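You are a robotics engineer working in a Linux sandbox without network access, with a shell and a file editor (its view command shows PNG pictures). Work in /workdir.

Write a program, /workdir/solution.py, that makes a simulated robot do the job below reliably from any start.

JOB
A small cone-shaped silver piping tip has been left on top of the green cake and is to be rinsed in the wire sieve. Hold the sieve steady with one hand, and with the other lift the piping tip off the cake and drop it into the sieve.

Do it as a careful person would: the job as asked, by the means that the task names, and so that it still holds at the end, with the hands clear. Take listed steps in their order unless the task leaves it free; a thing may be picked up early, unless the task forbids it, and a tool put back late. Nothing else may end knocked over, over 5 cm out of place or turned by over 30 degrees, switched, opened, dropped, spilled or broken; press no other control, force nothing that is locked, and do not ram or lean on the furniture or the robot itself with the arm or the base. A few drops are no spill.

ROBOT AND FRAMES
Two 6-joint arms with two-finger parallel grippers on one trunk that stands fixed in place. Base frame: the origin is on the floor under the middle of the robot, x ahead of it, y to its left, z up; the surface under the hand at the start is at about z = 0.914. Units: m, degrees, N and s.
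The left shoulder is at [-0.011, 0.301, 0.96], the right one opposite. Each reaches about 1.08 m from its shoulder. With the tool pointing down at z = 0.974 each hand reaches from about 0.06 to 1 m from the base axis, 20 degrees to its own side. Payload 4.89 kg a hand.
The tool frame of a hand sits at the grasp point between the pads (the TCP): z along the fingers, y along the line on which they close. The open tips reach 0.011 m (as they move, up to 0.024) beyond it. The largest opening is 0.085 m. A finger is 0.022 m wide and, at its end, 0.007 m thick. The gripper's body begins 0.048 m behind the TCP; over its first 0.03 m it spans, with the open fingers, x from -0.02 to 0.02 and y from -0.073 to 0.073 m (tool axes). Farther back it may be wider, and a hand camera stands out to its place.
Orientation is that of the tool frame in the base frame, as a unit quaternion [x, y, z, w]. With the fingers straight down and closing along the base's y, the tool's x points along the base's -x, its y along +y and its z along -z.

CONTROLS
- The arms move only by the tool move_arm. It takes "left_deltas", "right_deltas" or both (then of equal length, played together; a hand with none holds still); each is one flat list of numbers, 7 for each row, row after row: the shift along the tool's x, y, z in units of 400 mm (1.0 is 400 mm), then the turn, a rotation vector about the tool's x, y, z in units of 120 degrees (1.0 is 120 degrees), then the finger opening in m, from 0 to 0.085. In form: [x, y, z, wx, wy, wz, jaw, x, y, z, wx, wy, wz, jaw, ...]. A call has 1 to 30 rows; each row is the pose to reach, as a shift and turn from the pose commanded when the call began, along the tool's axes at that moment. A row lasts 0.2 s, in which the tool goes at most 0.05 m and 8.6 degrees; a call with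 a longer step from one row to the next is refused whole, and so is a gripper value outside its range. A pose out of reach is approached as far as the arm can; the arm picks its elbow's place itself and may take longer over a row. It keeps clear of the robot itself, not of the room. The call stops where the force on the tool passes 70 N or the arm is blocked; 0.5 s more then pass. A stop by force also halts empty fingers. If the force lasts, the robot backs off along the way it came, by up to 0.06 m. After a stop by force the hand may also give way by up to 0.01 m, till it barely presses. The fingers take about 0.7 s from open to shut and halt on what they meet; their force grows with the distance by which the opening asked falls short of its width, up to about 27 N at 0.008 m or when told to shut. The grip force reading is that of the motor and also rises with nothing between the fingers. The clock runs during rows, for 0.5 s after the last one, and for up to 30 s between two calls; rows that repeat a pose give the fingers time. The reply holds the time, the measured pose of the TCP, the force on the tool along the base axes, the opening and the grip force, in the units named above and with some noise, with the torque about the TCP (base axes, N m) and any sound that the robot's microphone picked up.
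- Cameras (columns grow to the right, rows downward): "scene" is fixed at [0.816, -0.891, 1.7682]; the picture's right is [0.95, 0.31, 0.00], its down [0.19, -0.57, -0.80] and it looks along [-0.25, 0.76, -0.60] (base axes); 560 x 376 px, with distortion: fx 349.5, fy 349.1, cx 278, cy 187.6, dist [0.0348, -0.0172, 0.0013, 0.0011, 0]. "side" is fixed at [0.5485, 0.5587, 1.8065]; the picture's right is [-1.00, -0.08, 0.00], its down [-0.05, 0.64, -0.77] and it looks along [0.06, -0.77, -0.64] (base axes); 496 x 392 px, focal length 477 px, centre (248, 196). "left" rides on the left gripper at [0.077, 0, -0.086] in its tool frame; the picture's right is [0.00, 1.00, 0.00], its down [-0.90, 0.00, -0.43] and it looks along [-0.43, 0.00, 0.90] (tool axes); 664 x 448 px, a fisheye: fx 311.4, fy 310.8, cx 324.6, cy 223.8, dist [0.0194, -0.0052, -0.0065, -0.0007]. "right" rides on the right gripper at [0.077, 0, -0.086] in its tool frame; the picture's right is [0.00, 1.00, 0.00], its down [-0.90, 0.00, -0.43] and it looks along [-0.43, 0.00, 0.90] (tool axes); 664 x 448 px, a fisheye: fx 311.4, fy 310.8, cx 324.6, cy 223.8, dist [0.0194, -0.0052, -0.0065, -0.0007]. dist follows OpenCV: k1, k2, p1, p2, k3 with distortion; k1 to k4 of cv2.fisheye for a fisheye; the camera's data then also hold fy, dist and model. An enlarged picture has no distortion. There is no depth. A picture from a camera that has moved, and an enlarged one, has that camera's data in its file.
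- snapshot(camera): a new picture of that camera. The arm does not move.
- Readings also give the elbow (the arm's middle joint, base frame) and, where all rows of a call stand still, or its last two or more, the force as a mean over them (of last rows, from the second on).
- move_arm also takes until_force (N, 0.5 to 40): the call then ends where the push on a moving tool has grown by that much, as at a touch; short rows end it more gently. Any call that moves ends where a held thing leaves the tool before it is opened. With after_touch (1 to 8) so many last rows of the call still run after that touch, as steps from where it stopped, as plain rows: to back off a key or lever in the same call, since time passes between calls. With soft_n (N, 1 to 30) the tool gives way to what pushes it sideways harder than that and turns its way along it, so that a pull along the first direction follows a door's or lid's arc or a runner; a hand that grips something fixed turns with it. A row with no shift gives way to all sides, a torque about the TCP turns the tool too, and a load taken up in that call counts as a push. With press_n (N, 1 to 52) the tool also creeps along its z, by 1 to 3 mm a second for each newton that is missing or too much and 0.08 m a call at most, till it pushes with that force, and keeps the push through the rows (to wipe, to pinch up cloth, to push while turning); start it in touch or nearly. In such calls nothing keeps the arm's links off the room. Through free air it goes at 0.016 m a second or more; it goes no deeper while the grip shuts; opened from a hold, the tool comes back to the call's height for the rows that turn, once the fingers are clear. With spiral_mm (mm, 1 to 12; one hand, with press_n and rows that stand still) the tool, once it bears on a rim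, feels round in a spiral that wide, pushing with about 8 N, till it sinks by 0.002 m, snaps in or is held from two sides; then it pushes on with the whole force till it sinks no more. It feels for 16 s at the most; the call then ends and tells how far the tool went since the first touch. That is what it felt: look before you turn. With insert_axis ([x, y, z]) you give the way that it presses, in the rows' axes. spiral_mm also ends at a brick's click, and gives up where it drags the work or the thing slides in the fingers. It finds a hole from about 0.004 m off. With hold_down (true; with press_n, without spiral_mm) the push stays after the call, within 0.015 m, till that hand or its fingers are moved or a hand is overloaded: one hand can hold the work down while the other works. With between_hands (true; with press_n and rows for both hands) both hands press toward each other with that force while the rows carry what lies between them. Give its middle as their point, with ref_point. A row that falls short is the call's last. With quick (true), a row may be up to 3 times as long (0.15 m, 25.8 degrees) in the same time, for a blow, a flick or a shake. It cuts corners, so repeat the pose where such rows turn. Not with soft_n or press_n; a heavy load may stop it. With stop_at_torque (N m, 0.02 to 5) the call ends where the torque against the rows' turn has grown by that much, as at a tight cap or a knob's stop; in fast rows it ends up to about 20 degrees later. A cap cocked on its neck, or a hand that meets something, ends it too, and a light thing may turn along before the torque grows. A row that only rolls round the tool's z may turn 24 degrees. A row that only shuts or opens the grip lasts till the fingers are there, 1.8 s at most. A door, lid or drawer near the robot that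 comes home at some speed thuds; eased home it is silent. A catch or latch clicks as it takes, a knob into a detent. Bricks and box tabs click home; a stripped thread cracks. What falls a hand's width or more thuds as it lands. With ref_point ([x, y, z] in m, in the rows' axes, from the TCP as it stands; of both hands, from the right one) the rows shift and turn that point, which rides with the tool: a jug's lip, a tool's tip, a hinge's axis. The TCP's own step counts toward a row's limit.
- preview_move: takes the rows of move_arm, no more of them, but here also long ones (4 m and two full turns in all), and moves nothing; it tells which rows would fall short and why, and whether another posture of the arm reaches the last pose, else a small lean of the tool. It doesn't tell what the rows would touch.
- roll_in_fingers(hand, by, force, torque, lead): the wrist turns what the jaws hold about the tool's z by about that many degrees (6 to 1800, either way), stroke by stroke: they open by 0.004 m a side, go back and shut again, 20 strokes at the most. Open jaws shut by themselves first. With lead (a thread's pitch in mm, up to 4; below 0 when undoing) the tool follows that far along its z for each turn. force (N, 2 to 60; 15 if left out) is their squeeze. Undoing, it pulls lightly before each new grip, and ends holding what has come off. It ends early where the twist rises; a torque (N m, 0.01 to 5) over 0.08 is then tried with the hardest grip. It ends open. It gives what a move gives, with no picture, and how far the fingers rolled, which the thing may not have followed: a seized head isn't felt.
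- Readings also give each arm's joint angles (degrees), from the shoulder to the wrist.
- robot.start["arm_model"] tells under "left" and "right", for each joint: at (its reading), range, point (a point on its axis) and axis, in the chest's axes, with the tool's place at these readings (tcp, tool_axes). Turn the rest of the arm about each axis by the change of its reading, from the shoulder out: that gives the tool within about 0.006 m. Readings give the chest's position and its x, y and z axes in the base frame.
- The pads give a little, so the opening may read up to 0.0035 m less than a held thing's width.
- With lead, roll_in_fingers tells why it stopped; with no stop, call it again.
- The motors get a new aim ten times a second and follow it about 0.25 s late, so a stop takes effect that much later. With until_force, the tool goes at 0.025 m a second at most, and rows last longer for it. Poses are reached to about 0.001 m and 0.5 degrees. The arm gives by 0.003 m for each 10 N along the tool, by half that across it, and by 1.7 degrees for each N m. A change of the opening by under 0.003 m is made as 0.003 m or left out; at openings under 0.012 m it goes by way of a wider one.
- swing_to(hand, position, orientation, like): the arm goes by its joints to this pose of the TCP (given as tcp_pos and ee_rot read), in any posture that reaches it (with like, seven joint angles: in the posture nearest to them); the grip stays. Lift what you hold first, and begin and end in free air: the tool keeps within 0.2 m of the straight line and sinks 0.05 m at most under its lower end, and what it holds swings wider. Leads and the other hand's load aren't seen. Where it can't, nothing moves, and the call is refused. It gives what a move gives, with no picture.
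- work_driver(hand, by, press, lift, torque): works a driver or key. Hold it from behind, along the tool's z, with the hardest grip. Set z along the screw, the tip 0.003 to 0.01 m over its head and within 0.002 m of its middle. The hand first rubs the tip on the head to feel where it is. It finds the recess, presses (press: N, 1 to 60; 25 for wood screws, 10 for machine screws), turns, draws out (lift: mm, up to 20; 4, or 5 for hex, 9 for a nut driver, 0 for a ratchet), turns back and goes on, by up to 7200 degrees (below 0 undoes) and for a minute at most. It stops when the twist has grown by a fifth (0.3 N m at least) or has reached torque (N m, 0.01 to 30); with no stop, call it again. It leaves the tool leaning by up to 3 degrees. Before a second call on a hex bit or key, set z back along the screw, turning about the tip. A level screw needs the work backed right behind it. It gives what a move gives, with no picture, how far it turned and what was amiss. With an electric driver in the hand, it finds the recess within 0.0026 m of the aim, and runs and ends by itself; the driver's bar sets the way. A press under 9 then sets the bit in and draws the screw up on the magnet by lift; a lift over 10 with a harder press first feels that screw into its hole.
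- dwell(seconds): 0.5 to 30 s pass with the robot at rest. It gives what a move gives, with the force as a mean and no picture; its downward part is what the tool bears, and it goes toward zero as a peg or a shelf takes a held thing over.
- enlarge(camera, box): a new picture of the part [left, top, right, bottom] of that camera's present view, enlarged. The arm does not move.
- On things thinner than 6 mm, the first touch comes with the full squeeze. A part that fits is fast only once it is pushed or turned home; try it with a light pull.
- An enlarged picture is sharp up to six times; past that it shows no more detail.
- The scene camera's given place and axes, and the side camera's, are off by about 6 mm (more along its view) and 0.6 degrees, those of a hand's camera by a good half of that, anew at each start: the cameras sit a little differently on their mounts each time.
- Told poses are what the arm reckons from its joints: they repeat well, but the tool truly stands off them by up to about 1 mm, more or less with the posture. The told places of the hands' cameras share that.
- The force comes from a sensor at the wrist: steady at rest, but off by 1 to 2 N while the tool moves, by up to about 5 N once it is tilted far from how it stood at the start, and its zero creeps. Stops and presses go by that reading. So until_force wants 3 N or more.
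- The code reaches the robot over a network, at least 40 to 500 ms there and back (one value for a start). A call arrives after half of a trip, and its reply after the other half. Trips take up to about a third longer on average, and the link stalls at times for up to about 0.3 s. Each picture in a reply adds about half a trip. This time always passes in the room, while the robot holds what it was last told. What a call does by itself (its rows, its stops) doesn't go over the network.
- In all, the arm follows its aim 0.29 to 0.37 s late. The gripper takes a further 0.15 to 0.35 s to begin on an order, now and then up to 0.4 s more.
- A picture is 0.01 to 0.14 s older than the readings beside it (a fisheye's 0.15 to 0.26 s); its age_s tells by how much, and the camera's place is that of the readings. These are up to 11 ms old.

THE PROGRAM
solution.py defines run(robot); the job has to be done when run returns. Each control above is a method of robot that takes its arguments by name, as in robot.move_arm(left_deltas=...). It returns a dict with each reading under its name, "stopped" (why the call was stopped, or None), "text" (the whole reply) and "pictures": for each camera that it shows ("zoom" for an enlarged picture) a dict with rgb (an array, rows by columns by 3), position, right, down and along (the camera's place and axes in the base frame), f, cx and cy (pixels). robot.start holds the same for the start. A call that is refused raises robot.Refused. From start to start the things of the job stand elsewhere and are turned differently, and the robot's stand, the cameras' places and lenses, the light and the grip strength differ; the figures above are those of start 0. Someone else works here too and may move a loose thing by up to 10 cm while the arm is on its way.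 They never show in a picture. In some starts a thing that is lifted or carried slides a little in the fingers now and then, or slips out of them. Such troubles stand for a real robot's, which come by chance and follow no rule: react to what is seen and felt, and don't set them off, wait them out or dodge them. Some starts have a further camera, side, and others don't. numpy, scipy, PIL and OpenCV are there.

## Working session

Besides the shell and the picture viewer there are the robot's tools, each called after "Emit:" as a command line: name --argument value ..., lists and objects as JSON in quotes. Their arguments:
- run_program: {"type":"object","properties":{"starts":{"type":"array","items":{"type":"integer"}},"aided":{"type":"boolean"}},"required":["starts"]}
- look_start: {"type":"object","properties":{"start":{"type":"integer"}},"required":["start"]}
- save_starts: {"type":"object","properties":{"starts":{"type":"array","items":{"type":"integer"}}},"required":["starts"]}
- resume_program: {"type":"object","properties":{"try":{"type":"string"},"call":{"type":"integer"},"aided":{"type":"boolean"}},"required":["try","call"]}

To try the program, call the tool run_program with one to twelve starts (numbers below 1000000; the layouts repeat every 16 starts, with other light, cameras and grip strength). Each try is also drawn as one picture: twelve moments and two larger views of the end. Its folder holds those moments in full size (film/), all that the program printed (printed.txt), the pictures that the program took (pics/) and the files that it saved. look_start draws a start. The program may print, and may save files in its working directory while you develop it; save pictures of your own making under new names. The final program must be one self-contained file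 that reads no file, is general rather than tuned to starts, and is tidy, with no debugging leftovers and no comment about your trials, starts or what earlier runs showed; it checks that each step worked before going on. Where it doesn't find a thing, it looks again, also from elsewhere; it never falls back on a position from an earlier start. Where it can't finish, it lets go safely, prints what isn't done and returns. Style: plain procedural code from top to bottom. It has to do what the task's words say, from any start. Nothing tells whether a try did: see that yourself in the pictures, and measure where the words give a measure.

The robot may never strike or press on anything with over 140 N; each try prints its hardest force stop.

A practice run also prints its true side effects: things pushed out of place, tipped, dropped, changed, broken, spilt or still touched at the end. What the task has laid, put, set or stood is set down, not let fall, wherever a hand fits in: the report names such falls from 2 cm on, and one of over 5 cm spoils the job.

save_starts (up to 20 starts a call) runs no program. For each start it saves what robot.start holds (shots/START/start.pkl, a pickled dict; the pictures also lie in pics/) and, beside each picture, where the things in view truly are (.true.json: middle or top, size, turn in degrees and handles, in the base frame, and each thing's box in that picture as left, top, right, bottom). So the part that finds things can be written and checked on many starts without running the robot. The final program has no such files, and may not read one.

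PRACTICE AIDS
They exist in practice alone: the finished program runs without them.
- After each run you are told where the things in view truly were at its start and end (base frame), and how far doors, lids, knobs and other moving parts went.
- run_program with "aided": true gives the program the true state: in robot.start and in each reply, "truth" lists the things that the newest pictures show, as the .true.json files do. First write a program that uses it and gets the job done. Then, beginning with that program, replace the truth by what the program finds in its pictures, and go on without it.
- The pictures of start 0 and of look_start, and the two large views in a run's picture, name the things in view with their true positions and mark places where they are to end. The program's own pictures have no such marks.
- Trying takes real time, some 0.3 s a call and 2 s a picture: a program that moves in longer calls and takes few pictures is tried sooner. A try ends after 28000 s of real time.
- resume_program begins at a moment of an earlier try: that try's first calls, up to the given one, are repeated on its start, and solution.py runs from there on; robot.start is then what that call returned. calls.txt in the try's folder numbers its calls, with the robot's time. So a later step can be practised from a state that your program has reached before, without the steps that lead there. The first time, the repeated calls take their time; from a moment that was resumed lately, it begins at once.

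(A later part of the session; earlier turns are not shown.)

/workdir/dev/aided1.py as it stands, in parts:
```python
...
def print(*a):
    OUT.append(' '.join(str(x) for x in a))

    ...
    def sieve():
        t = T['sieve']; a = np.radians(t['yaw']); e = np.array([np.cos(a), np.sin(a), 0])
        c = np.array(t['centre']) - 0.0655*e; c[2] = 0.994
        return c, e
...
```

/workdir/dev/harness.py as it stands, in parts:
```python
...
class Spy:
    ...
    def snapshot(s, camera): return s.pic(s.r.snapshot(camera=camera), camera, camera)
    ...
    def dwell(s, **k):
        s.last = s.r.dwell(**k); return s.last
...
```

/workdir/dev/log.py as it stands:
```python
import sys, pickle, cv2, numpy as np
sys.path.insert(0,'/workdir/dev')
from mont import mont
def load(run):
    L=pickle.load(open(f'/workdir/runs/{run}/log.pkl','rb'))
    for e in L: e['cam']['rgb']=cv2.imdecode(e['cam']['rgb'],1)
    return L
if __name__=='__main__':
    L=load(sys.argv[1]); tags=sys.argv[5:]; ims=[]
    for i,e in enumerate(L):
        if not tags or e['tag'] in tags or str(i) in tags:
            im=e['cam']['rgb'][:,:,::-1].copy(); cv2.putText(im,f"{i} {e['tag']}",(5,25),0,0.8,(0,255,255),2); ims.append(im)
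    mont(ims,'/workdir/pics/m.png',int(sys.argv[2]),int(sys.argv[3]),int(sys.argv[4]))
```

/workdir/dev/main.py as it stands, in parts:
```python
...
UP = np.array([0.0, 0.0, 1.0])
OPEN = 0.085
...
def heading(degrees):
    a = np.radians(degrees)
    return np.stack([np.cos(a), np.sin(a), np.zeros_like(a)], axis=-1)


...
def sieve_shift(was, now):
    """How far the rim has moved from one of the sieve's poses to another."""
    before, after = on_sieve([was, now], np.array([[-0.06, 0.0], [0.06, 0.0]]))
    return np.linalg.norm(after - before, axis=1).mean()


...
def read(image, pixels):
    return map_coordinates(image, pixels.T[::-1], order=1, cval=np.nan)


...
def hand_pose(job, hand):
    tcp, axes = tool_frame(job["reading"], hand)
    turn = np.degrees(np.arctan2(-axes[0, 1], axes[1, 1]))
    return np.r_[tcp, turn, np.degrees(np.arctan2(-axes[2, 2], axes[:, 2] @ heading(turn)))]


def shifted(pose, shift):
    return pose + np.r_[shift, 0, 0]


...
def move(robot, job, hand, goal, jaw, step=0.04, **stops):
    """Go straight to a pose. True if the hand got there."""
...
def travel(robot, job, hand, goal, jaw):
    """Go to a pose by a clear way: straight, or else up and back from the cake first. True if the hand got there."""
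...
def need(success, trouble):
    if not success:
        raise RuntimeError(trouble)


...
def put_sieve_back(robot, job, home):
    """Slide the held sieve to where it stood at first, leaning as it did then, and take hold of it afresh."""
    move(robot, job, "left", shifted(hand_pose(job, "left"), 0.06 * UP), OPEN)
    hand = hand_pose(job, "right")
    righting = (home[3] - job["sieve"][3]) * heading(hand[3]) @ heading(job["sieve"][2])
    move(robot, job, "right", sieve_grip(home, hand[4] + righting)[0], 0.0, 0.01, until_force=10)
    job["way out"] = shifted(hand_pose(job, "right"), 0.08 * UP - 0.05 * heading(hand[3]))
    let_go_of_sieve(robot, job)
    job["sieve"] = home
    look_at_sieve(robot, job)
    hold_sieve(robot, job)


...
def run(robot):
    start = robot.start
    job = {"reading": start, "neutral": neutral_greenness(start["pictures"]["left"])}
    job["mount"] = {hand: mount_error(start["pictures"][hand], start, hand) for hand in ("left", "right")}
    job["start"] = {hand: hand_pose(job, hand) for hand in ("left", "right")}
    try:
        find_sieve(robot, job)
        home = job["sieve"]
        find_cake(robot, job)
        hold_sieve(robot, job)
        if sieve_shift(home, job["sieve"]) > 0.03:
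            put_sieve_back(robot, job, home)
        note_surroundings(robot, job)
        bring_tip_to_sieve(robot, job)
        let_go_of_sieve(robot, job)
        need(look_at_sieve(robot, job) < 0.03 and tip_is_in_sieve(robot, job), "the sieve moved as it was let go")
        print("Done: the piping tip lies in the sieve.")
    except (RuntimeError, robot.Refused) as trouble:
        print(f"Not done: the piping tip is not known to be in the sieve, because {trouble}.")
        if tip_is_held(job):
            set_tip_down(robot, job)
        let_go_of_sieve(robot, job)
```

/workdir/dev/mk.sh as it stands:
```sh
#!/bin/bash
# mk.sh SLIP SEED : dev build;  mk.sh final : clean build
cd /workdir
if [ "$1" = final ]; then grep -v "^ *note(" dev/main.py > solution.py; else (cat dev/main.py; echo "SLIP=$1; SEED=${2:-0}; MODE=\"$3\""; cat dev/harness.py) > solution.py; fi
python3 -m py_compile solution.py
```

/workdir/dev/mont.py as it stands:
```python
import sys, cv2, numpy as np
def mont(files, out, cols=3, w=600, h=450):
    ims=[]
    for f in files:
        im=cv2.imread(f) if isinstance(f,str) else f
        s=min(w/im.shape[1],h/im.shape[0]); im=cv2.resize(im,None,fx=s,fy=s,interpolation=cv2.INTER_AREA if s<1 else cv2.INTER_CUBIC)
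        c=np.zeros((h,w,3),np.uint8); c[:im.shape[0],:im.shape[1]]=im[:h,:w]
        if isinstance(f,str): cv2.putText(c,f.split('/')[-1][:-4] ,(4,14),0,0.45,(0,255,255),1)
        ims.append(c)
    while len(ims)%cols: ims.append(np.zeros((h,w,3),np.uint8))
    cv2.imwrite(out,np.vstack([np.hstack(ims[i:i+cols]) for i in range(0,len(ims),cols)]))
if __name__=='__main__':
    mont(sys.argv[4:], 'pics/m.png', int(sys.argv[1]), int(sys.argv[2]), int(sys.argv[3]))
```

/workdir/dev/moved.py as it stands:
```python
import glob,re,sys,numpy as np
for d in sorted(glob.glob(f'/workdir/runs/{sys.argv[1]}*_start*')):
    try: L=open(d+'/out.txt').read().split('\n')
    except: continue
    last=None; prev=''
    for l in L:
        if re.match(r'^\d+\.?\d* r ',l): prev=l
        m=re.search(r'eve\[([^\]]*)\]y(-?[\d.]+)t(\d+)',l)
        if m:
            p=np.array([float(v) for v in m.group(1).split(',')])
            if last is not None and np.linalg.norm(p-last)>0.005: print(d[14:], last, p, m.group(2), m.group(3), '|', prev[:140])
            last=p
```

Emit:
run_program --starts '[5,21,37,53,69,85]' --aided true

```text
start 5: the program ran to its end; ended at 38 s after 17 calls; force stops 0; side effects: sieve tipped; sieve was pushed out of place; picture: runs/029_start5/film.png
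truly, at the start (base frame, m): sieve middle [0.469, -0.136, 0.96], turned 89.0 degrees; large star piping tip middle [0.815, 0.08, 1.218], turned 19.0 degrees
truly, at the end (base frame, m): sieve middle [0.416, -0.218, 0.968], turned 91.0 degrees; large star piping tip middle [0.815, 0.08, 1.218], turned 19.0 degrees; blue icing smoother middle [0.635, -0.459, 0.915], turned -87.0 degrees; small gold pearl middle [0.655, -0.264, 0.922], turned -90.0 degrees; small gold pearl middle [0.66, -0.272, 0.922], turned -90.0 degrees; small gold pearl middle [0.658, -0.252, 0.922], turned -90.0 degrees; small gold pearl middle [0.662, -0.259, 0.922], turned -90.0 degrees; small gold pearl middle [0.668, -0.269, 0.922], turned -90.0 degrees; small gold pearl middle [0.671, -0.261, 0.922], turned -90.0 degrees; small gold pearl middle [0.666, -0.252, 0.922], turned -90.0 degrees; small gold pearl middle [0.677, -0.27, 0.922], turned -90.0 degrees; small gold pearl middle [0.666, -0.243, 0.922], turned -90.0 degrees; white pearl dish middle [0.665, -0.24, 0.924], turned -90.0 degrees; small gold pearl middle [0.675, -0.253, 0.922], turned -90.0 degrees; small gold pearl middle [0.679, -0.26, 0.922], turned -90.0 degrees; small gold pearl middle [0.684, -0.267, 0.922], turned -90.0 degrees
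truly, parts that move: turntable platter turns from 0 (shut) to 360 (open) degrees: 0 at the start, 0 to 0 on the way, 0 at the end
Not done: the piping tip is not known to be in the sieve, because the sieve was lost from sight.

start 21: the program ran to its end; ended at 109 s after 55 calls; force stops 0; side effects: none; picture: runs/029_start21/film.png
truly, at the start (base frame, m): sieve middle [0.469, -0.136, 0.96], turned 89.0 degrees; large star piping tip middle [0.815, 0.08, 1.218], turned 19.0 degrees
truly, at the end (base frame, m): sieve middle [0.471, -0.136, 0.96], turned 89.0 degrees; large star piping tip middle [0.491, -0.192, 0.927], turned -172.0 degrees; blue icing smoother middle [0.635, -0.459, 0.915], turned -87.0 degrees; small gold pearl middle [0.655, -0.264, 0.922], turned -90.0 degrees; small gold pearl middle [0.66, -0.272, 0.922], turned -90.0 degrees; small gold pearl middle [0.658, -0.252, 0.922], turned -90.0 degrees; small gold pearl middle [0.662, -0.259, 0.922], turned -90.0 degrees; small gold pearl middle [0.668, -0.269, 0.922], turned -90.0 degrees; small gold pearl middle [0.671, -0.261, 0.922], turned -90.0 degrees; small gold pearl middle [0.677, -0.27, 0.922], turned -90.0 degrees; small gold pearl middle [0.666, -0.243, 0.922], turned -90.0 degrees; white pearl dish middle [0.665, -0.24, 0.924], turned -90.0 degrees; small gold pearl middle [0.675, -0.253, 0.922], turned -90.0 degrees; small gold pearl middle [0.679, -0.26, 0.922], turned -90.0 degrees; small gold pearl middle [0.684, -0.267, 0.922], turned -90.0 degrees; small gold pearl middle [0.676, -0.24, 0.922], turned -90.0 degrees
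truly, parts that move: turntable platter turns from 0 (shut) to 360 (open) degrees: 0 at the start, 0 to 0 on the way, 0 at the end
Done: the piping tip lies in the sieve.

start 37: the program ran to its end; ended at 151 s after 91 calls; force stops 0; side effects: none; picture: runs/029_start37/film.png
truly, at the start (base frame, m): sieve middle [0.469, -0.136, 0.96], turned 89.0 degrees; large star piping tip middle [0.815, 0.08, 1.218], turned 19.0 degrees
truly, at the end (base frame, m): sieve middle [0.475, -0.123, 0.953], turned 83.0 degrees; large star piping tip middle [0.467, -0.177, 0.933], turned 10.0 degrees; small gold pearl middle [0.655, -0.264, 0.922], turned -90.0 degrees; small gold pearl middle [0.66, -0.272, 0.922], turned -90.0 degrees; small gold pearl middle [0.658, -0.252, 0.922], turned -90.0 degrees; small gold pearl middle [0.662, -0.259, 0.922], turned -90.0 degrees; small gold pearl middle [0.668, -0.269, 0.922], turned -90.0 degrees; small gold pearl middle [0.671, -0.261, 0.922], turned -90.0 degrees; blue icing smoother middle [0.635, -0.459, 0.915], turned -87.0 degrees; small gold pearl middle [0.666, -0.243, 0.922], turned -90.0 degrees; small gold pearl middle [0.677, -0.27, 0.922], turned -90.0 degrees; white pearl dish middle [0.665, -0.24, 0.924], turned -90.0 degrees; small gold pearl middle [0.675, -0.253, 0.922], turned -90.0 degrees; small gold pearl middle [0.679, -0.26, 0.922], turned -90.0 degrees; small gold pearl middle [0.684, -0.267, 0.922], turned -90.0 degrees; small gold pearl middle [0.676, -0.24, 0.922], turned -90.0 degrees
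truly, parts that move: turntable platter turns from 0 (shut) to 360 (open) degrees: 0 at the start, 0 to 0 on the way, 0 at the end
Done: the piping tip lies in the sieve.

start 53: the program ran to its end; ended at 88 s after 55 calls; force stops 0; side effects: none; picture: runs/029_start53/film.png
truly, at the start (base frame, m): sieve middle [0.469, -0.136, 0.96], turned 89.0 degrees; large star piping tip middle [0.815, 0.08, 1.218], turned 19.0 degrees
truly, at the end (base frame, m): sieve middle [0.471, -0.136, 0.96], turned 89.0 degrees; large star piping tip middle [0.489, -0.189, 0.926], turned -165.0 degrees; blue icing smoother middle [0.635, -0.459, 0.915], turned -87.0 degrees; small gold pearl middle [0.655, -0.264, 0.922], turned -90.0 degrees; small gold pearl middle [0.66, -0.272, 0.922], turned -90.0 degrees; small gold pearl middle [0.658, -0.252, 0.922], turned -90.0 degrees; small gold pearl middle [0.662, -0.259, 0.922], turned -90.0 degrees; small gold pearl middle [0.668, -0.269, 0.922], turned -90.0 degrees; small gold pearl middle [0.671, -0.261, 0.922], turned -90.0 degrees; small gold pearl middle [0.677, -0.27, 0.922], turned -90.0 degrees; white pearl dish middle [0.665, -0.24, 0.924], turned -90.0 degrees; small gold pearl middle [0.675, -0.253, 0.922], turned -90.0 degrees; small gold pearl middle [0.679, -0.26, 0.922], turned -90.0 degrees; small gold pearl middle [0.684, -0.267, 0.922], turned -90.0 degrees; small gold pearl middle [0.676, -0.24, 0.922], turned -90.0 degrees; small gold pearl middle [0.688, -0.251, 0.922], turned -90.0 degrees
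truly, parts that move: turntable platter turns from 0 (shut) to 360 (open) degrees: 0 at the start, 0 to 0 on the way, 0 at the end
Done: the piping tip lies in the sieve.

start 69: the program ran to its end; ended at 157 s after 89 calls; force stops 0; side effects: none; picture: runs/029_start69/film.png
truly, at the start (base frame, m): sieve middle [0.469, -0.136, 0.96], turned 90.0 degrees; large star piping tip middle [0.815, 0.08, 1.218], turned 19.0 degrees
truly, at the end (base frame, m): sieve middle [0.458, -0.125, 0.953], turned 89.0 degrees; large star piping tip middle [0.448, -0.157, 0.942], turned -40.0 degrees; small gold pearl middle [0.656, -0.264, 0.922], turned -90.0 degrees; small gold pearl middle [0.66, -0.271, 0.922], turned -90.0 degrees; small gold pearl middle [0.658, -0.252, 0.922], turned -90.0 degrees; small gold pearl middle [0.662, -0.259, 0.922], turned -90.0 degrees; small gold pearl middle [0.668, -0.269, 0.922], turned -90.0 degrees; blue icing smoother middle [0.635, -0.459, 0.915], turned -87.0 degrees; small gold pearl middle [0.666, -0.251, 0.922], turned -90.0 degrees; small gold pearl middle [0.671, -0.261, 0.922], turned -90.0 degrees; small gold pearl middle [0.666, -0.243, 0.922], turned -90.0 degrees; small gold pearl middle [0.677, -0.27, 0.922], turned -90.0 degrees; white pearl dish middle [0.665, -0.24, 0.924], turned -90.0 degrees; small gold pearl middle [0.675, -0.253, 0.922], turned -90.0 degrees; small gold pearl middle [0.679, -0.26, 0.922], turned -90.0 degrees; small gold pearl middle [0.684, -0.267, 0.922], turned -90.0 degrees
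truly, parts that move: turntable platter turns from 0 (shut) to 360 (open) degrees: 0 at the start, 0 to 0 on the way, 0 at the end
Done: the piping tip lies in the sieve.

start 85: the program ran to its end; ended at 86 s after 55 calls; force stops 0; side effects: none; picture: runs/029_start85/film.png
truly, at the start (base frame, m): sieve middle [0.469, -0.136, 0.96], turned 89.0 degrees; large star piping tip middle [0.815, 0.08, 1.218], turned 19.0 degrees
truly, at the end (base frame, m): sieve middle [0.471, -0.136, 0.96], turned 90.0 degrees; large star piping tip middle [0.491, -0.192, 0.926], turned -171.0 degrees; blue icing smoother middle [0.635, -0.459, 0.915], turned -87.0 degrees; small gold pearl middle [0.655, -0.264, 0.922], turned -90.0 degrees; small gold pearl middle [0.66, -0.272, 0.922], turned -90.0 degrees; small gold pearl middle [0.658, -0.252, 0.922], turned -90.0 degrees; small gold pearl middle [0.662, -0.259, 0.922], turned -90.0 degrees; small gold pearl middle [0.668, -0.269, 0.922], turned -90.0 degrees; small gold pearl middle [0.671, -0.261, 0.922], turned -90.0 degrees; small gold pearl middle [0.677, -0.27, 0.922], turned -90.0 degrees; white pearl dish middle [0.665, -0.24, 0.924], turned -90.0 degrees; small gold pearl middle [0.679, -0.26, 0.922], turned -90.0 degrees; small gold pearl middle [0.684, -0.267, 0.922], turned -90.0 degrees; small gold pearl middle [0.676, -0.24, 0.922], turned -90.0 degrees; small gold pearl middle [0.688, -0.251, 0.922], turned -90.0 degrees; large gold pearl middle [0.752, -0.351, 0.925], turned -90.0 degrees
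truly, parts that move: turntable platter turns from 0 (shut) to 360 (open) degrees: 0 at the start, 0 to 0 on the way, -0 at the end
Done: the piping tip lies in the sieve.
```

```bash
cd /workdir && python3 dev/moved.py 029
```

```text
029_start37 [ 0.469 -0.136  0.96 ] [ 0.498 -0.059  0.953] 90.0 15 | 22.9 r close_in_on_sieve [0.4671, -0.3259, 1.0347] w0.0705 
029_start37 [ 0.494 -0.059  0.953] [ 0.475 -0.123  0.953] 83.0 15 | 69.7 r let_go_of_sieve [0.463, -0.3633, 1.0895] w0.0705 
029_start5 [ 0.469 -0.136  0.96 ] [ 0.416 -0.218  0.968] 91.0 69 | 19.2 r close_in_on_sieve [0.4665, -0.3465, 1.0645] w0.0705 
029_start69 [ 0.469 -0.136  0.96 ] [ 0.521 -0.073  0.954] 93.0 20 | 17.5 r close_in_on_sieve [0.4674, -0.3442, 1.0637] w0.0704 
029_start69 [ 0.521 -0.073  0.954] [ 0.513 -0.073  0.953] 90.0 15 | 17.5 r close_in_on_sieve [0.4674, -0.3442, 1.0637] w0.0704 
029_start69 [ 0.514 -0.073  0.953] [ 0.459 -0.125  0.953] 89.0 15 | 69.9 r let_go_of_sieve [0.4644, -0.3654, 1.0886] w0.07 
```

```bash
cd /workdir && cat runs/029_start5/out.txt | cut -c1-200; python3 dev/log.py 029_start5 2 640 440 2 4 5 6
```

```text
  pic 0 right:run/run/find_sieve eve[0.469, -0.136, 0.96]y89.0t0 tip[0.815, 0.08, 1.218]y19.0t0
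  sieve [0.4675 -0.1985 89.5 6.3] 0.5178
4.6 l find_cake [0.4738, 0.109, 1.418] w0.0853 
  pic 1 left:run/run/find_cake eve[0.469, -0.136, 0.96]y89.0t0 tip[0.815, 0.08, 1.218]y19.0t0
  cake [0.8305 0.0992 0] 0.9405
  travel right [0.4661 -0.3622 1.091 89.5 45] 0.02 0 0.02
9.9 r <genexpr> [0.4658, -0.3625, 1.0915] w0.0705 
  travel left [0.473 -0.1385 1.177 -0.5 90] 0.02 0 0.02
13.3 l <genexpr> [0.4742, -0.1375, 1.1764] w0.0853 
  pic 2 left:hold_sieve/close_in_on_sieve/look_at_sieve eve[0.469, -0.136, 0.96]y89.0t0 tip[0.815, 0.08, 1.218]y19.0t0
  pic 3 zoom:hold_sieve/close_in_on_sieve/look_at_sieve eve[0.469, -0.136, 0.96]y89.0t0 tip[0.815, 0.08, 1.218]y19.0t0
  sieve [0.467 -0.2 89.75 6.3] 0.6207
19.2 r close_in_on_sieve [0.4665, -0.3465, 1.0645] w0.0705 
  pic 4 left:hold_sieve/close_in_on_sieve/look_at_sieve eve[0.416, -0.218, 0.968]y91.0t69 tip[0.815, 0.08, 1.218]y19.0t0
  pic 5 zoom:hold_sieve/close_in_on_sieve/look_at_sieve eve[0.416, -0.218, 0.968]y91.0t69 tip[0.815, 0.08, 1.218]y19.0t0
  sieve [0.442 -0.2855 99.25 6.3] 0.239
24.2 r let_go_of_sieve [0.4665, -0.3463, 1.0641] w0.0705 
26.1 r let_go_of_sieve [0.4662, -0.3628, 1.0918] w0.0705 
  travel left [0.4373 -0.2255 1.177 9.25 90] 0.02 0 0.02
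28.4 l <genexpr> [0.4371, -0.2252, 1.1772] w0.0853 
  pic 6 left:run/hold_sieve/look_at_sieve eve[0.416, -0.218, 0.968]y91.0t69 tip[0.815, 0.08, 1.218]y19.0t0
  pic 7 zoom:run/hold_sieve/look_at_sieve eve[0.416, -0.218, 0.968]y91.0t69 tip[0.815, 0.08, 1.218]y19.0t0
  sieve [0.4465 -0.279 -27.75 6.3] 0.2165
  sieve [0.437 -0.291 100 6.3] 0.1605
36.9 l look_at_sieve [0.4072, -0.1451, 1.277] w0.0853 
  pic 8 left:run/hold_sieve/look_at_sieve eve[0.416, -0.218, 0.968]y91.0t69 tip[0.815, 0.08, 1.218]y19.0t0
  sieve [0.4375 -0.2875 99.75 6.3] 0.1773
```

View /workdir/pics/m.png

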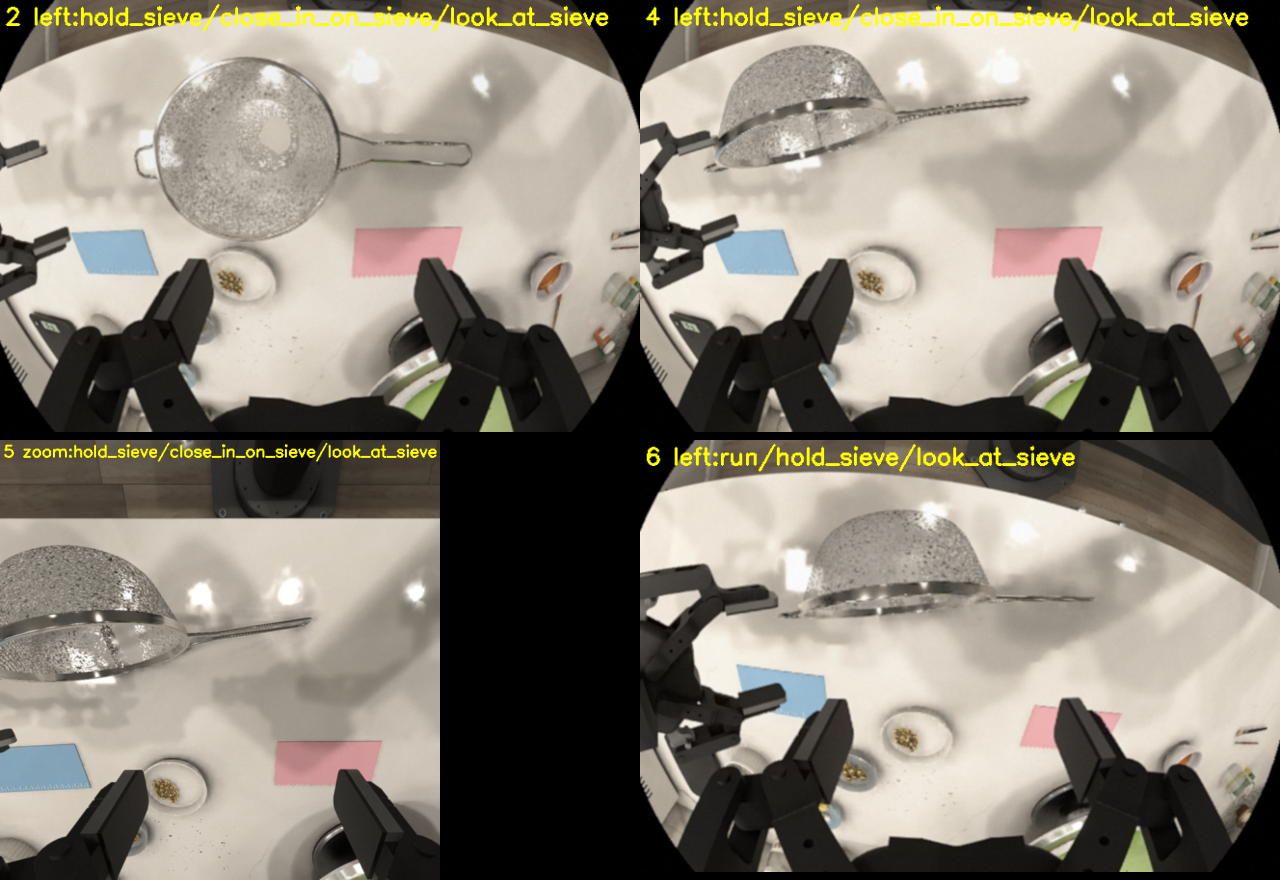

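```bash
cd /workdir && cat >> dev/harness.py <<'EOF'
if 'home' in MODE:
    _fs, _fc, _lg = find_sieve, find_cake, let_go_of_sieve
    def find_sieve(robot, job):
        _fs(robot, job); job['real'] = s = job['sieve']
        for _ in range(100):
            off = 0.1*heading(robot.rng.uniform(0, 360))[:2]
            if job['real'][0]-0.1 < s[0]+off[0] and 0.39 < s[0]+off[0] < 0.52 and abs(off[0]) > 0.04: break
        job['sieve'] = np.r_[s[:2]+off, s[2], 6.3]; print('from', s.round(3), 'home', job['sieve'].round(3))
    def find_cake(robot, job):
        job['sieve'] = job['real']; _fc(robot, job)
    def show(robot, tag):
        t = [t for t in robot.snapshot(camera='left')['truth'] if t['name'] == 'sieve'][0]
        print(tag, (np.array(t['centre'])-0.062*heading(t['yaw'])).round(3), t['yaw'], t['tilt'])
    def let_go_of_sieve(robot, job):
        if 'way out' in job: show(robot, 'held'); _lg(robot, job); robot.dwell(seconds=2.); show(robot, 'free')
    def note_surroundings(robot, job): raise RuntimeError('stop')
EOF
dev/mk.sh None 0 "home tilt"
```

```text
(no output)
```

Emit:
run_program --starts '[0,2,3,8,11,15]' --aided true

```text
start 0: the program ran to its end; ended at 66 s after 30 calls; force stops 0; side effects: none; picture: runs/030_start0/film.png
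truly, at the start (base frame, m): sieve middle [0.476, -0.314, 0.96], turned -95.0 degrees; large star piping tip middle [0.819, 0.083, 1.218], turned 45.0 degrees
truly, at the end (base frame, m): sieve middle [0.381, -0.286, 0.96], turned -95.0 degrees; large star piping tip middle [0.819, 0.083, 1.218], turned 45.0 degrees; blue icing smoother middle [0.685, -0.459, 0.915], turned -87.0 degrees; small gold pearl middle [0.705, -0.264, 0.922], turned -90.0 degrees; small gold pearl middle [0.708, -0.252, 0.922], turned -90.0 degrees; small gold pearl middle [0.712, -0.259, 0.922], turned -90.0 degrees; small gold pearl middle [0.71, -0.272, 0.922], turned -90.0 degrees; small gold pearl middle [0.716, -0.243, 0.922], turned -90.0 degrees; white pearl dish middle [0.715, -0.24, 0.924], turned -90.0 degrees; small gold pearl middle [0.716, -0.252, 0.922], turned -90.0 degrees; small gold pearl middle [0.718, -0.269, 0.922], turned -90.0 degrees; small gold pearl middle [0.721, -0.261, 0.922], turned -90.0 degrees; small gold pearl middle [0.726, -0.24, 0.922], turned -90.0 degrees; small gold pearl middle [0.725, -0.253, 0.922], turned -90.0 degrees; small gold pearl middle [0.727, -0.27, 0.922], turned -90.0 degrees; small gold pearl middle [0.731, -0.247, 0.922], turned -90.0 degrees
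from [  0.477  -0.274 -95.75   21.3  ] home [  0.39   -0.225 -95.75    6.3  ]
held [ 0.39  -0.225  0.961] -96.0 1
free [ 0.386 -0.224  0.96 ] -95.0 2
Not done: the piping tip is not known to be in the sieve, because the left hand could not get over the sieve.

start 2: the program ran to its end; ended at 62 s after 30 calls; force stops 0; side effects: none; picture: runs/030_start2/film.png
truly, at the start (base frame, m): sieve middle [0.502, -0.286, 0.96], turned -80.0 degrees; large star piping tip middle [0.832, 0.174, 1.218], turned 126.0 degrees
truly, at the end (base frame, m): sieve middle [0.403, -0.303, 0.96], turned -79.0 degrees; large star piping tip middle [0.832, 0.174, 1.218], turned 126.0 degrees; blue icing smoother middle [0.685, -0.409, 0.915], turned -87.0 degrees; small gold pearl middle [0.705, -0.214, 0.922], turned -90.0 degrees; small gold pearl middle [0.708, -0.202, 0.922], turned -90.0 degrees; small gold pearl middle [0.71, -0.222, 0.922], turned -90.0 degrees; small gold pearl middle [0.712, -0.209, 0.922], turned -90.0 degrees; small gold pearl middle [0.716, -0.193, 0.922], turned -90.0 degrees; small gold pearl middle [0.716, -0.202, 0.922], turned -90.0 degrees; white pearl dish middle [0.715, -0.19, 0.924], turned -90.0 degrees; small gold pearl middle [0.718, -0.219, 0.922], turned -90.0 degrees; small gold pearl middle [0.721, -0.211, 0.922], turned -90.0 degrees; small gold pearl middle [0.725, -0.203, 0.922], turned -90.0 degrees; small gold pearl middle [0.726, -0.19, 0.922], turned -90.0 degrees; small gold pearl middle [0.727, -0.22, 0.922], turned -90.0 degrees; small gold pearl middle [0.729, -0.21, 0.922], turned -90.0 degrees
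from [  0.492  -0.244 -79.     21.3  ] home [  0.392  -0.245 -79.      6.3  ]
held [ 0.392 -0.242  0.96 ] -79.0 1
free [ 0.391 -0.242  0.96 ] -79.0 3
Not done: the piping tip is not known to be in the sieve, because the left hand could not get over the sieve.

start 3: the program ran to its end; ended at 122 s after 53 calls; force stops 0; side effects: sieve was pushed out of place; picture: runs/030_start3/film.png
truly, at the start (base frame, m): sieve middle [0.518, 0.057, 0.96], turned 98.0 degrees; large star piping tip middle [0.84, 0.102, 1.218], turned 94.0 degrees
truly, at the end (base frame, m): sieve middle [0.419, 0.045, 0.953], turned 97.0 degrees; large star piping tip middle [0.84, 0.102, 1.218], turned 94.0 degrees; small gold pearl middle [0.705, -0.214, 0.922], turned -90.0 degrees; small gold pearl middle [0.708, -0.202, 0.922], turned -90.0 degrees; small gold pearl middle [0.712, -0.209, 0.922], turned -90.0 degrees; small gold pearl middle [0.71, -0.222, 0.922], turned -90.0 degrees; small gold pearl middle [0.716, -0.193, 0.922], turned -90.0 degrees; white pearl dish middle [0.715, -0.19, 0.924], turned -90.0 degrees; small gold pearl middle [0.716, -0.202, 0.922], turned -90.0 degrees; small gold pearl middle [0.718, -0.219, 0.922], turned -90.0 degrees; small gold pearl middle [0.721, -0.211, 0.922], turned -90.0 degrees; small gold pearl middle [0.725, -0.203, 0.922], turned -90.0 degrees; small gold pearl middle [0.727, -0.22, 0.922], turned -90.0 degrees; small gold pearl middle [0.729, -0.21, 0.922], turned -90.0 degrees; small gold pearl middle [0.731, -0.197, 0.922], turned -90.0 degrees; small gold pearl middle [0.734, -0.217, 0.922], turned -90.0 degrees
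truly, parts that move: turntable platter turns from 0 (shut) to 360 (open) degrees: 0 at the start, 0 to 0 on the way, 0 at the end; wide black brush bristles turns from 0 (shut) to 55 (open) degrees: 0.4 at the start, 0.4 to 0.4 on the way, 0.4 at the end; wooden paint brush bristles turns from 0 (shut) to 55 (open) degrees: 0.3 at the start, 0.3 to 0.3 on the way, 0.3 at the end
from [5.210e-01 1.600e-02 9.925e+01 2.130e+01] home [ 4.310e-01 -2.800e-02  9.925e+01  6.300e+00]
held [ 0.432 -0.028  0.961] 98.0 1
free [ 0.427 -0.016  0.953] 98.0 15
Not done: the piping tip is not known to be in the sieve, because stop.
held [ 0.426 -0.017  0.953] 97.0 15
free [ 0.427 -0.017  0.953] 97.0 15

start 8: the program ran to its end; ended at 100 s after 53 calls; force stops 0; side effects: sieve was pushed out of place; picture: runs/030_start8/film.png
truly, at the start (base frame, m): sieve middle [0.464, -0.024, 0.96], turned -93.0 degrees; large star piping tip middle [0.829, 0.173, 1.218], turned 131.0 degrees
truly, at the end (base frame, m): sieve middle [0.39, -0.127, 0.953], turned -94.0 degrees; large star piping tip middle [0.829, 0.173, 1.218], turned 131.0 degrees; small gold pearl middle [0.655, -0.264, 0.922], turned -90.0 degrees; small gold pearl middle [0.658, -0.252, 0.922], turned -90.0 degrees; small gold pearl middle [0.66, -0.272, 0.922], turned -90.0 degrees; small gold pearl middle [0.662, -0.259, 0.922], turned -90.0 degrees; small gold pearl middle [0.666, -0.252, 0.922], turned -90.0 degrees; small gold pearl middle [0.668, -0.269, 0.922], turned -90.0 degrees; small gold pearl middle [0.666, -0.243, 0.922], turned -90.0 degrees; white pearl dish middle [0.665, -0.24, 0.924], turned -90.0 degrees; small gold pearl middle [0.671, -0.261, 0.922],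 turned -90.0 degrees; small gold pearl middle [0.675, -0.253, 0.922], turned -90.0 degrees; small gold pearl middle [0.677, -0.27, 0.922], turned -90.0 degrees; small gold pearl middle [0.676, -0.24, 0.922], turned -90.0 degrees; small gold pearl middle [0.679, -0.26, 0.922], turned -90.0 degrees; small gold pearl middle [0.681, -0.247, 0.922], turned -90.0 degrees
truly, parts that move: turntable platter turns from 0 (shut) to 360 (open) degrees: 0 at the start, 0 to 0 on the way, 0 at the end; right base cupboard door turns from 0 (shut) to 108 (open) degrees: 0 at the start, 0 to 0 on the way, 0 at the end
from [ 4.710e-01  1.400e-02 -9.375e+01  2.130e+01] home [ 3.950e-01 -5.200e-02 -9.375e+01  6.300e+00]
held [ 0.395 -0.053  0.961] -94.0 2
free [ 0.395 -0.065  0.953] -93.0 15
Not done: the piping tip is not known to be in the sieve, because stop.
held [ 0.393 -0.065  0.953] -94.0 15
free [ 0.394 -0.065  0.953] -94.0 15

start 11: the program ran to its end; ended at 101 s after 53 calls; force stops 0; side effects: sieve was pushed out of place; picture: runs/030_start11/film.png
truly, at the start (base frame, m): sieve middle [0.574, -0.106, 0.96], turned -91.0 degrees; large star piping tip middle [0.91, 0.147, 1.218], turned -47.0 degrees
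truly, at the end (base frame, m): sieve middle [0.469, -0.102, 0.953], turned -91.0 degrees; large star piping tip middle [0.91, 0.147, 1.218], turned -47.0 degrees; blue icing smoother middle [0.735, -0.359, 0.915], turned -87.0 degrees; small gold pearl middle [0.758, -0.152, 0.922], turned -90.0 degrees; small gold pearl middle [0.766, -0.151, 0.922], turned -90.0 degrees; small gold pearl middle [0.766, -0.143, 0.922], turned -90.0 degrees; white pearl dish middle [0.765, -0.14, 0.924], turned -90.0 degrees; small gold pearl middle [0.775, -0.153, 0.922], turned -90.0 degrees; small gold pearl middle [0.779, -0.16, 0.922], turned -90.0 degrees; small gold pearl middle [0.776, -0.14, 0.922], turned -90.0 degrees; small gold pearl middle [0.781, -0.147, 0.922], turned -90.0 degrees; small gold pearl middle [0.787, -0.159, 0.922], turned -90.0 degrees; small gold pearl middle [0.788, -0.151, 0.922], turned -90.0 degrees; small gold pearl middle [0.787, -0.141, 0.922], turned -90.0 degrees; small gold pearl middle [0.795, -0.145, 0.922], turned -90.0 degrees; pink icing comb middle [0.73, 0.1, 0.915], turned -90.0 degrees
from [ 5.58e-01 -7.00e-02 -8.90e+01  2.13e+01] home [ 4.66e-01 -3.00e-02 -8.90e+01  6.30e+00]
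held [ 0.471 -0.029  0.961] -90.0 5
free [ 0.469 -0.04   0.953] -90.0 15
Not done: the piping tip is not known to be in the sieve, because stop.
held [ 0.47  -0.04   0.953] -91.0 15
free [ 0.47  -0.04   0.953] -91.0 15

start 15: the program ran to its end; ended at 120 s after 53 calls; force stops 0; side effects: none; picture: runs/030_start15/film.png
truly, at the start (base frame, m): sieve middle [0.456, 0.065, 0.96], turned -87.0 degrees; large star piping tip middle [0.865, 0.17, 1.218], turned -111.0 degrees
truly, at the end (base frame, m): sieve middle [0.517, -0.036, 0.96], turned -86.0 degrees; large star piping tip middle [0.865, 0.17, 1.218], turned -111.0 degrees; small gold pearl middle [0.705, -0.214, 0.922], turned -90.0 degrees; small gold pearl middle [0.708, -0.202, 0.922], turned -90.0 degrees; small gold pearl middle [0.71, -0.222, 0.922], turned -90.0 degrees; small gold pearl middle [0.712, -0.209, 0.922], turned -90.0 degrees; small gold pearl middle [0.716, -0.193, 0.922], turned -90.0 degrees; small gold pearl middle [0.716, -0.202, 0.922], turned -90.0 degrees; white pearl dish middle [0.715, -0.19, 0.924], turned -90.0 degrees; small gold pearl middle [0.718, -0.219, 0.922], turned -90.0 degrees; small gold pearl middle [0.721, -0.211, 0.922], turned -90.0 degrees; small gold pearl middle [0.725, -0.203, 0.922], turned -90.0 degrees; small gold pearl middle [0.726, -0.19, 0.922], turned -90.0 degrees; small gold pearl middle [0.727, -0.22, 0.922], turned -90.0 degrees; small gold pearl middle [0.729, -0.21, 0.922], turned -90.0 degrees; small gold pearl middle [0.731, -0.197, 0.922], turned -90.0 degrees
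from [  0.451   0.104 -86.5    21.3  ] home [ 5.14e-01  2.60e-02 -8.65e+01  6.30e+00]
held [0.513 0.026 0.96 ] -86.0 1
free [0.513 0.026 0.96 ] -86.0 3
Not done: the piping tip is not known to be in the sieve, because stop.
held [0.513 0.026 0.96 ] -86.0 2
free [0.513 0.026 0.96 ] -86.0 3
```

```bash
cd /workdir && tail -12 runs/030_start0/out.txt | cut -c1-260; tail -8 runs/030_start2/out.txt | cut -c1-260; grep -n "put_sieve" runs/030_start11/out.txt | cut -c1-260
```

```text
  sieve [0.48 -0.2745 -97 21.3] 0.4713
49.9 r hold_sieve [0.4638, -0.436, 0.9473] w0.0261 
  pic 10 left:run/hold_sieve/look_at_sieve eve[0.476, -0.326, 0.953]y-97.0t15 tip[0.819, 0.083, 1.218]y45.0t0
  pic 11 zoom:run/hold_sieve/look_at_sieve eve[0.476, -0.326, 0.953]y-97.0t15 tip[0.819, 0.083, 1.218]y45.0t0
  sieve [0.4805 -0.2735 -97 21.3] 0.3008
52.9 l put_sieve_back [0.4877, -0.2146, 1.2095] w0.0853 ['left hand out of reach, approached as far as the arm can: row 2 (row 2: joint 3 at its end (1 is at the shoulder); short by 0.027 m and 0.0 degrees)']
58.3 r put_sieve_back [0.373, -0.3942, 0.9829] w0.0261 
  pic 12 left:run/put_sieve_back/let_go_of_sieve eve[0.384, -0.287, 0.961]y-96.0t1 tip[0.819, 0.083, 1.218]y45.0t0
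60.8 r let_go_of_sieve [0.373, -0.3942, 0.983] w0.0699 
62.8 r let_go_of_sieve [0.3676, -0.4443, 1.063] w0.0699 
  pic 13 left:run/put_sieve_back/let_go_of_sieve eve[0.381, -0.286, 0.96]y-95.0t2 tip[0.819, 0.083, 1.218]y45.0t0
  travel left [0.4012 -0.1657 1.177 -5.75 90] -1.002 0 -1.002
  sieve [0.4935 -0.249 -79.75 21.3] 0.3052
49.9 l put_sieve_back [0.4845, -0.186, 1.2381] w0.0852 
55.2 r put_sieve_back [0.4245, -0.4116, 0.9827] w0.026 
  pic 12 left:run/put_sieve_back/let_go_of_sieve eve[0.404, -0.303, 0.96]y-79.0t1 tip[0.832, 0.174, 1.218]y126.0t0
57.2 r let_go_of_sieve [0.4243, -0.4116, 0.9829] w0.0708 
59.0 r let_go_of_sieve [0.4328, -0.4608, 1.0627] w0.0708 
  pic 13 left:run/put_sieve_back/let_go_of_sieve eve[0.403, -0.303, 0.96]y-79.0t3 tip[0.832, 0.174, 1.218]y126.0t0
  travel left [0.385 -0.185 1.177 11 90] -1.002 0 -1.002
29:51.1 l put_sieve_back [0.5606, -0.0115, 1.2379] w0.0852 
30:56.4 r put_sieve_back [0.4688, -0.201, 0.9823] w0.026 
31:  pic 12 left:run/put_sieve_back/let_go_of_sieve eve[0.471, -0.091, 0.961]y-90.0t5 tip[0.91, 0.147, 1.218]y-47.0t0
34:  pic 13 left:run/put_sieve_back/let_go_of_sieve eve[0.469, -0.102, 0.953]y-90.0t15 tip[0.91, 0.147, 1.218]y-47.0t0
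37:  pic 14 left:run/put_sieve_back/look_at_sieve eve[0.469, -0.102, 0.953]y-90.0t15 tip[0.91, 0.147, 1.218]y-47.0t0
38:  pic 15 zoom:run/put_sieve_back/look_at_sieve eve[0.469, -0.102, 0.953]y-90.0t15 tip[0.91, 0.147, 1.218]y-47.0t0
58:  pic 24 left:put_sieve_back/hold_sieve/look_at_sieve eve[0.469, -0.102, 0.953]y-91.0t15 tip[0.91, 0.147, 1.218]y-47.0t0
59:  pic 25 zoom:put_sieve_back/hold_sieve/look_at_sieve eve[0.469, -0.102, 0.953]y-91.0t15 tip[0.91, 0.147, 1.218]y-47.0t0
```

```bash
cd /workdir && python3 - <<'EOF'
p='dev/main.py'
s=open(p).read()
def rep(old,new):
    global s
    assert s.count(old)==1,old
    s=s.replace(old,new)
rep('''    """Slide the held sieve to where it stood at first, leaning as it did then, and take hold of it afresh."""
    move(robot, job, "left", shifted(hand_pose(job, "left"), 0.06 * UP), OPEN)
''','''    """Slide the held sieve back to the pose in which it was first seen, and take hold of it afresh."""
    need(travel(robot, job, "left", shifted(hand_pose(job, "left"), [0.0, 0.1, 0.0]), OPEN),
         "the left hand could not make way for the right")
''')
rep('''        if sieve_shift(home, job["sieve"]) > 0.03:
            put_sieve_back(robot, job, home)
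''','''        for _ in range(2):
            if sieve_shift(home, job["sieve"]) > 0.035:
                put_sieve_back(robot, job, home)
''')
open(p,'w').write(s)
EOF
dev/mk.sh None 0 "home"
```

```text
(no output)
```

Emit:
run_program --starts '[0,2,4,12]' --aided true

```text
start 0: the program ran to its end; ended at 90 s after 49 calls; force stops 0; side effects: none; picture: runs/031_start0/film.png
truly, at the start (base frame, m): sieve middle [0.476, -0.314, 0.96], turned -95.0 degrees; large star piping tip middle [0.819, 0.083, 1.218], turned 45.0 degrees
truly, at the end (base frame, m): sieve middle [0.425, -0.405, 0.96], turned -96.0 degrees; large star piping tip middle [0.819, 0.083, 1.218], turned 45.0 degrees; blue icing smoother middle [0.685, -0.459, 0.915], turned -87.0 degrees; small gold pearl middle [0.705, -0.264, 0.922], turned -90.0 degrees; small gold pearl middle [0.708, -0.252, 0.922], turned -90.0 degrees; small gold pearl middle [0.71, -0.272, 0.922], turned -90.0 degrees; small gold pearl middle [0.712, -0.259, 0.922], turned -90.0 degrees; small gold pearl middle [0.716, -0.252, 0.922], turned -90.0 degrees; small gold pearl middle [0.716, -0.243, 0.922], turned -90.0 degrees; small gold pearl middle [0.718, -0.269, 0.922], turned -90.0 degrees; white pearl dish middle [0.715, -0.24, 0.924], turned -90.0 degrees; small gold pearl middle [0.721, -0.261, 0.922], turned -90.0 degrees; small gold pearl middle [0.725, -0.253, 0.922], turned -90.0 degrees; small gold pearl middle [0.727, -0.27, 0.922], turned -90.0 degrees; small gold pearl middle [0.726, -0.24, 0.922], turned -90.0 degrees; small gold pearl middle [0.729, -0.26, 0.922], turned -90.0 degrees
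from [  0.476  -0.252 -95.5     6.3  ] home [  0.43   -0.341 -95.5     6.3  ]
held [ 0.431 -0.343  0.961] -96.0 1
free [ 0.431 -0.343  0.96 ] -96.0 0
Not done: the piping tip is not known to be in the sieve, because stop.
held [ 0.43  -0.343  0.96 ] -96.0 1
free [ 0.431 -0.343  0.96 ] -96.0 0

start 2: the program ran to its end; ended at 83 s after 49 calls; force stops 0; side effects: none; picture: runs/031_start2/film.png
truly, at the start (base frame, m): sieve middle [0.502, -0.286, 0.96], turned -80.0 degrees; large star piping tip middle [0.832, 0.174, 1.218], turned 126.0 degrees
truly, at the end (base frame, m): sieve middle [0.413, -0.329, 0.96], turned -79.0 degrees; large star piping tip middle [0.832, 0.174, 1.218], turned 126.0 degrees; blue icing smoother middle [0.685, -0.409, 0.915], turned -87.0 degrees; small gold pearl middle [0.705, -0.214, 0.922], turned -90.0 degrees; small gold pearl middle [0.708, -0.202, 0.922], turned -90.0 degrees; small gold pearl middle [0.71, -0.222, 0.922], turned -90.0 degrees; small gold pearl middle [0.712, -0.209, 0.922], turned -90.0 degrees; small gold pearl middle [0.716, -0.193, 0.922], turned -90.0 degrees; small gold pearl middle [0.716, -0.202, 0.922], turned -90.0 degrees; white pearl dish middle [0.715, -0.19, 0.924], turned -90.0 degrees; small gold pearl middle [0.718, -0.219, 0.922], turned -90.0 degrees; small gold pearl middle [0.721, -0.211, 0.922], turned -90.0 degrees; small gold pearl middle [0.727, -0.22, 0.922], turned -90.0 degrees; small gold pearl middle [0.725, -0.203, 0.922], turned -90.0 degrees; small gold pearl middle [0.726, -0.19, 0.922], turned -90.0 degrees; small gold pearl middle [0.729, -0.21, 0.922], turned -90.0 degrees
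from [  0.49   -0.223 -80.      6.3  ] home [  0.401  -0.27  -80.      6.3  ]
held [ 0.401 -0.269  0.96 ] -80.0 0
free [ 0.401 -0.268  0.96 ] -80.0 0
Not done: the piping tip is not known to be in the sieve, because stop.
held [ 0.4   -0.268  0.96 ] -79.0 0
free [ 0.401 -0.268  0.96 ] -79.0 0

start 4: the program ran to its end; ended at 88 s after 50 calls; force stops 0; side effects: sieve was pushed out of place; picture: runs/031_start4/film.png
truly, at the start (base frame, m): sieve middle [0.426, -0.234, 0.96], turned 107.0 degrees; large star piping tip middle [0.765, 0.161, 1.218], turned -115.0 degrees
truly, at the end (base frame, m): sieve middle [0.467, -0.31, 0.953], turned 106.0 degrees; large star piping tip middle [0.765, 0.161, 1.218], turned -115.0 degrees; blue icing smoother middle [0.635, -0.409, 0.915], turned -87.0 degrees; small gold pearl middle [0.656, -0.214, 0.922], turned -90.0 degrees; small gold pearl middle [0.66, -0.221, 0.922], turned -90.0 degrees; small gold pearl middle [0.658, -0.202, 0.922], turned -90.0 degrees; small gold pearl middle [0.662, -0.209, 0.922], turned -90.0 degrees; small gold pearl middle [0.668, -0.219, 0.922], turned -90.0 degrees; small gold pearl middle [0.666, -0.201, 0.922], turned -90.0 degrees; small gold pearl middle [0.666, -0.193, 0.922], turned -90.0 degrees; small gold pearl middle [0.671, -0.211, 0.922], turned -90.0 degrees; white pearl dish middle [0.665, -0.19, 0.924], turned -90.0 degrees; small gold pearl middle [0.677, -0.22, 0.922], turned -90.0 degrees; small gold pearl middle [0.675, -0.203, 0.922], turned -90.0 degrees; small gold pearl middle [0.679, -0.21, 0.922], turned -90.0 degrees; small gold pearl middle [0.676, -0.19, 0.922], turned -90.0 degrees
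from [  0.438  -0.294 106.75    6.3  ] home [  0.483  -0.384 106.75    6.3  ]
held [ 0.483 -0.384  0.961] 106.0 1
free [ 0.485 -0.369  0.953] 107.0 15
Not done: the piping tip is not known to be in the sieve, because stop.
held [ 0.484 -0.37   0.953] 106.0 15
free [ 0.484 -0.37   0.953] 106.0 15

start 12: the program ran to its end; ended at 85 s after 49 calls; force stops 0; side effects: none; picture: runs/031_start12/film.png
truly, at the start (base frame, m): sieve middle [0.496, -0.201, 0.96], turned 100.0 degrees; large star piping tip middle [0.849, 0.14, 1.218], turned 44.0 degrees
truly, at the end (base frame, m): sieve middle [0.396, -0.22, 0.96], turned 100.0 degrees; large star piping tip middle [0.849, 0.14, 1.218], turned 44.0 degrees; blue icing smoother middle [0.685, -0.459, 0.915], turned -87.0 degrees; small gold pearl middle [0.71, -0.272, 0.922], turned -90.0 degrees; small gold pearl middle [0.705, -0.264, 0.922], turned -90.0 degrees; small gold pearl middle [0.718, -0.269, 0.922], turned -90.0 degrees; small gold pearl middle [0.712, -0.259, 0.922], turned -90.0 degrees; small gold pearl middle [0.708, -0.252, 0.922], turned -90.0 degrees; small gold pearl middle [0.721, -0.261, 0.922], turned -90.0 degrees; small gold pearl middle [0.727, -0.27, 0.922], turned -90.0 degrees; small gold pearl middle [0.716, -0.252, 0.922], turned -90.0 degrees; small gold pearl middle [0.716, -0.243, 0.922], turned -90.0 degrees; small gold pearl middle [0.729, -0.26, 0.922], turned -90.0 degrees; small gold pearl middle [0.725, -0.253, 0.922], turned -90.0 degrees; white pearl dish middle [0.715, -0.24, 0.924], turned -90.0 degrees; small gold pearl middle [0.734, -0.267, 0.922], turned -90.0 degrees
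from [  0.505  -0.265 100.25    6.3  ] home [  0.406  -0.282 100.25    6.3  ]
held [ 0.407 -0.281  0.96 ] 100.0 0
free [ 0.407 -0.281  0.96 ] 100.0 0
Not done: the piping tip is not known to be in the sieve, because stop.
held [ 0.407 -0.281  0.96 ] 100.0 0
free [ 0.407 -0.281  0.96 ] 100.0 0
```

```bash
cd /workdir && python3 - <<'EOF'
p='dev/main.py'
s=open(p).read()
def rep(old,new):
    global s
    assert s.count(old)==1,old
    s=s.replace(old,new)
rep('''        print("Done: the piping tip lies in the sieve.")''','''        travel(robot, job, "right", shifted(hand_pose(job, "right"), [0.0, -0.05, 0.1]), OPEN)
        print("Done: the piping tip lies in the sieve.")''')
open(p,'w').write(s)
EOF
awk 'length>120 {print FILENAME": "FNR": "$0}' dev/main.py
```

```text
dev/main.py: 203:         corners = np.array([[0.011, y + side * 0.007, 0.011], [0.011, y, 0.011], [-0.011, y, 0.011], [-0.011, y, -0.026]])
dev/main.py: 324:     pose, value = max((climb(score, guess, [0.002, 0.002, not held, 0], 3) for guess in guesses), key=lambda fit: fit[1])
dev/main.py: 527:         for radius, low, high in ((CAKE_RADIUS, PLATTER_TOP, CAKE_TOP), (PLATTER_RADIUS, PLATTER_TOP - 0.028, PLATTER_TOP),
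dev/main.py: 618:             poses.append(np.r_[np.r_[sieve[:2], RIM_Z] + aside * heading(away) - 0.185 * axes[:, 2] - 0.005 * axes[:, 0],
dev/main.py: 625:     return first_clear(job, "left", [np.r_[job["cake"] + [-0.3, 0, z], 0, pitch] for z, pitch in ((1.37, 68), (1.33, 60))])
dev/main.py: 701:     views = [job["views"][1][0]] + [np.r_[job["cake"] - 0.17 * heading(turn) + 1.32 * UP, turn, 50] for turn in (0, -35, 20)]
dev/main.py: 737:     """A pose from which the left hand looks at a place from close by, and from as steeply above as there is room for."""
dev/main.py: 739:     turns = [0, -40, 40, -80] if np.linalg.norm((place - job["cake"])[:2]) > 0.25 else np.clip(ahead + np.array([0, -35, 35]), -100, 60)
dev/main.py: 808:     """How to take the tip: the poses before the grip, at it, lifted and away, and the opening; None if there is no room."""
dev/main.py: 813:         turns = [(wrapped(lie + quarter + skew), 0.065 if quarter % 180 else 0.05, 2 * bool(quarter % 180) + abs(skew) / 20)
dev/main.py: 829:             plans.append((cost + abs(pitch - easiest) / 45 + 40 * height + abs(turn + 20) / 400, ready, grip, lifted, jaw))
```

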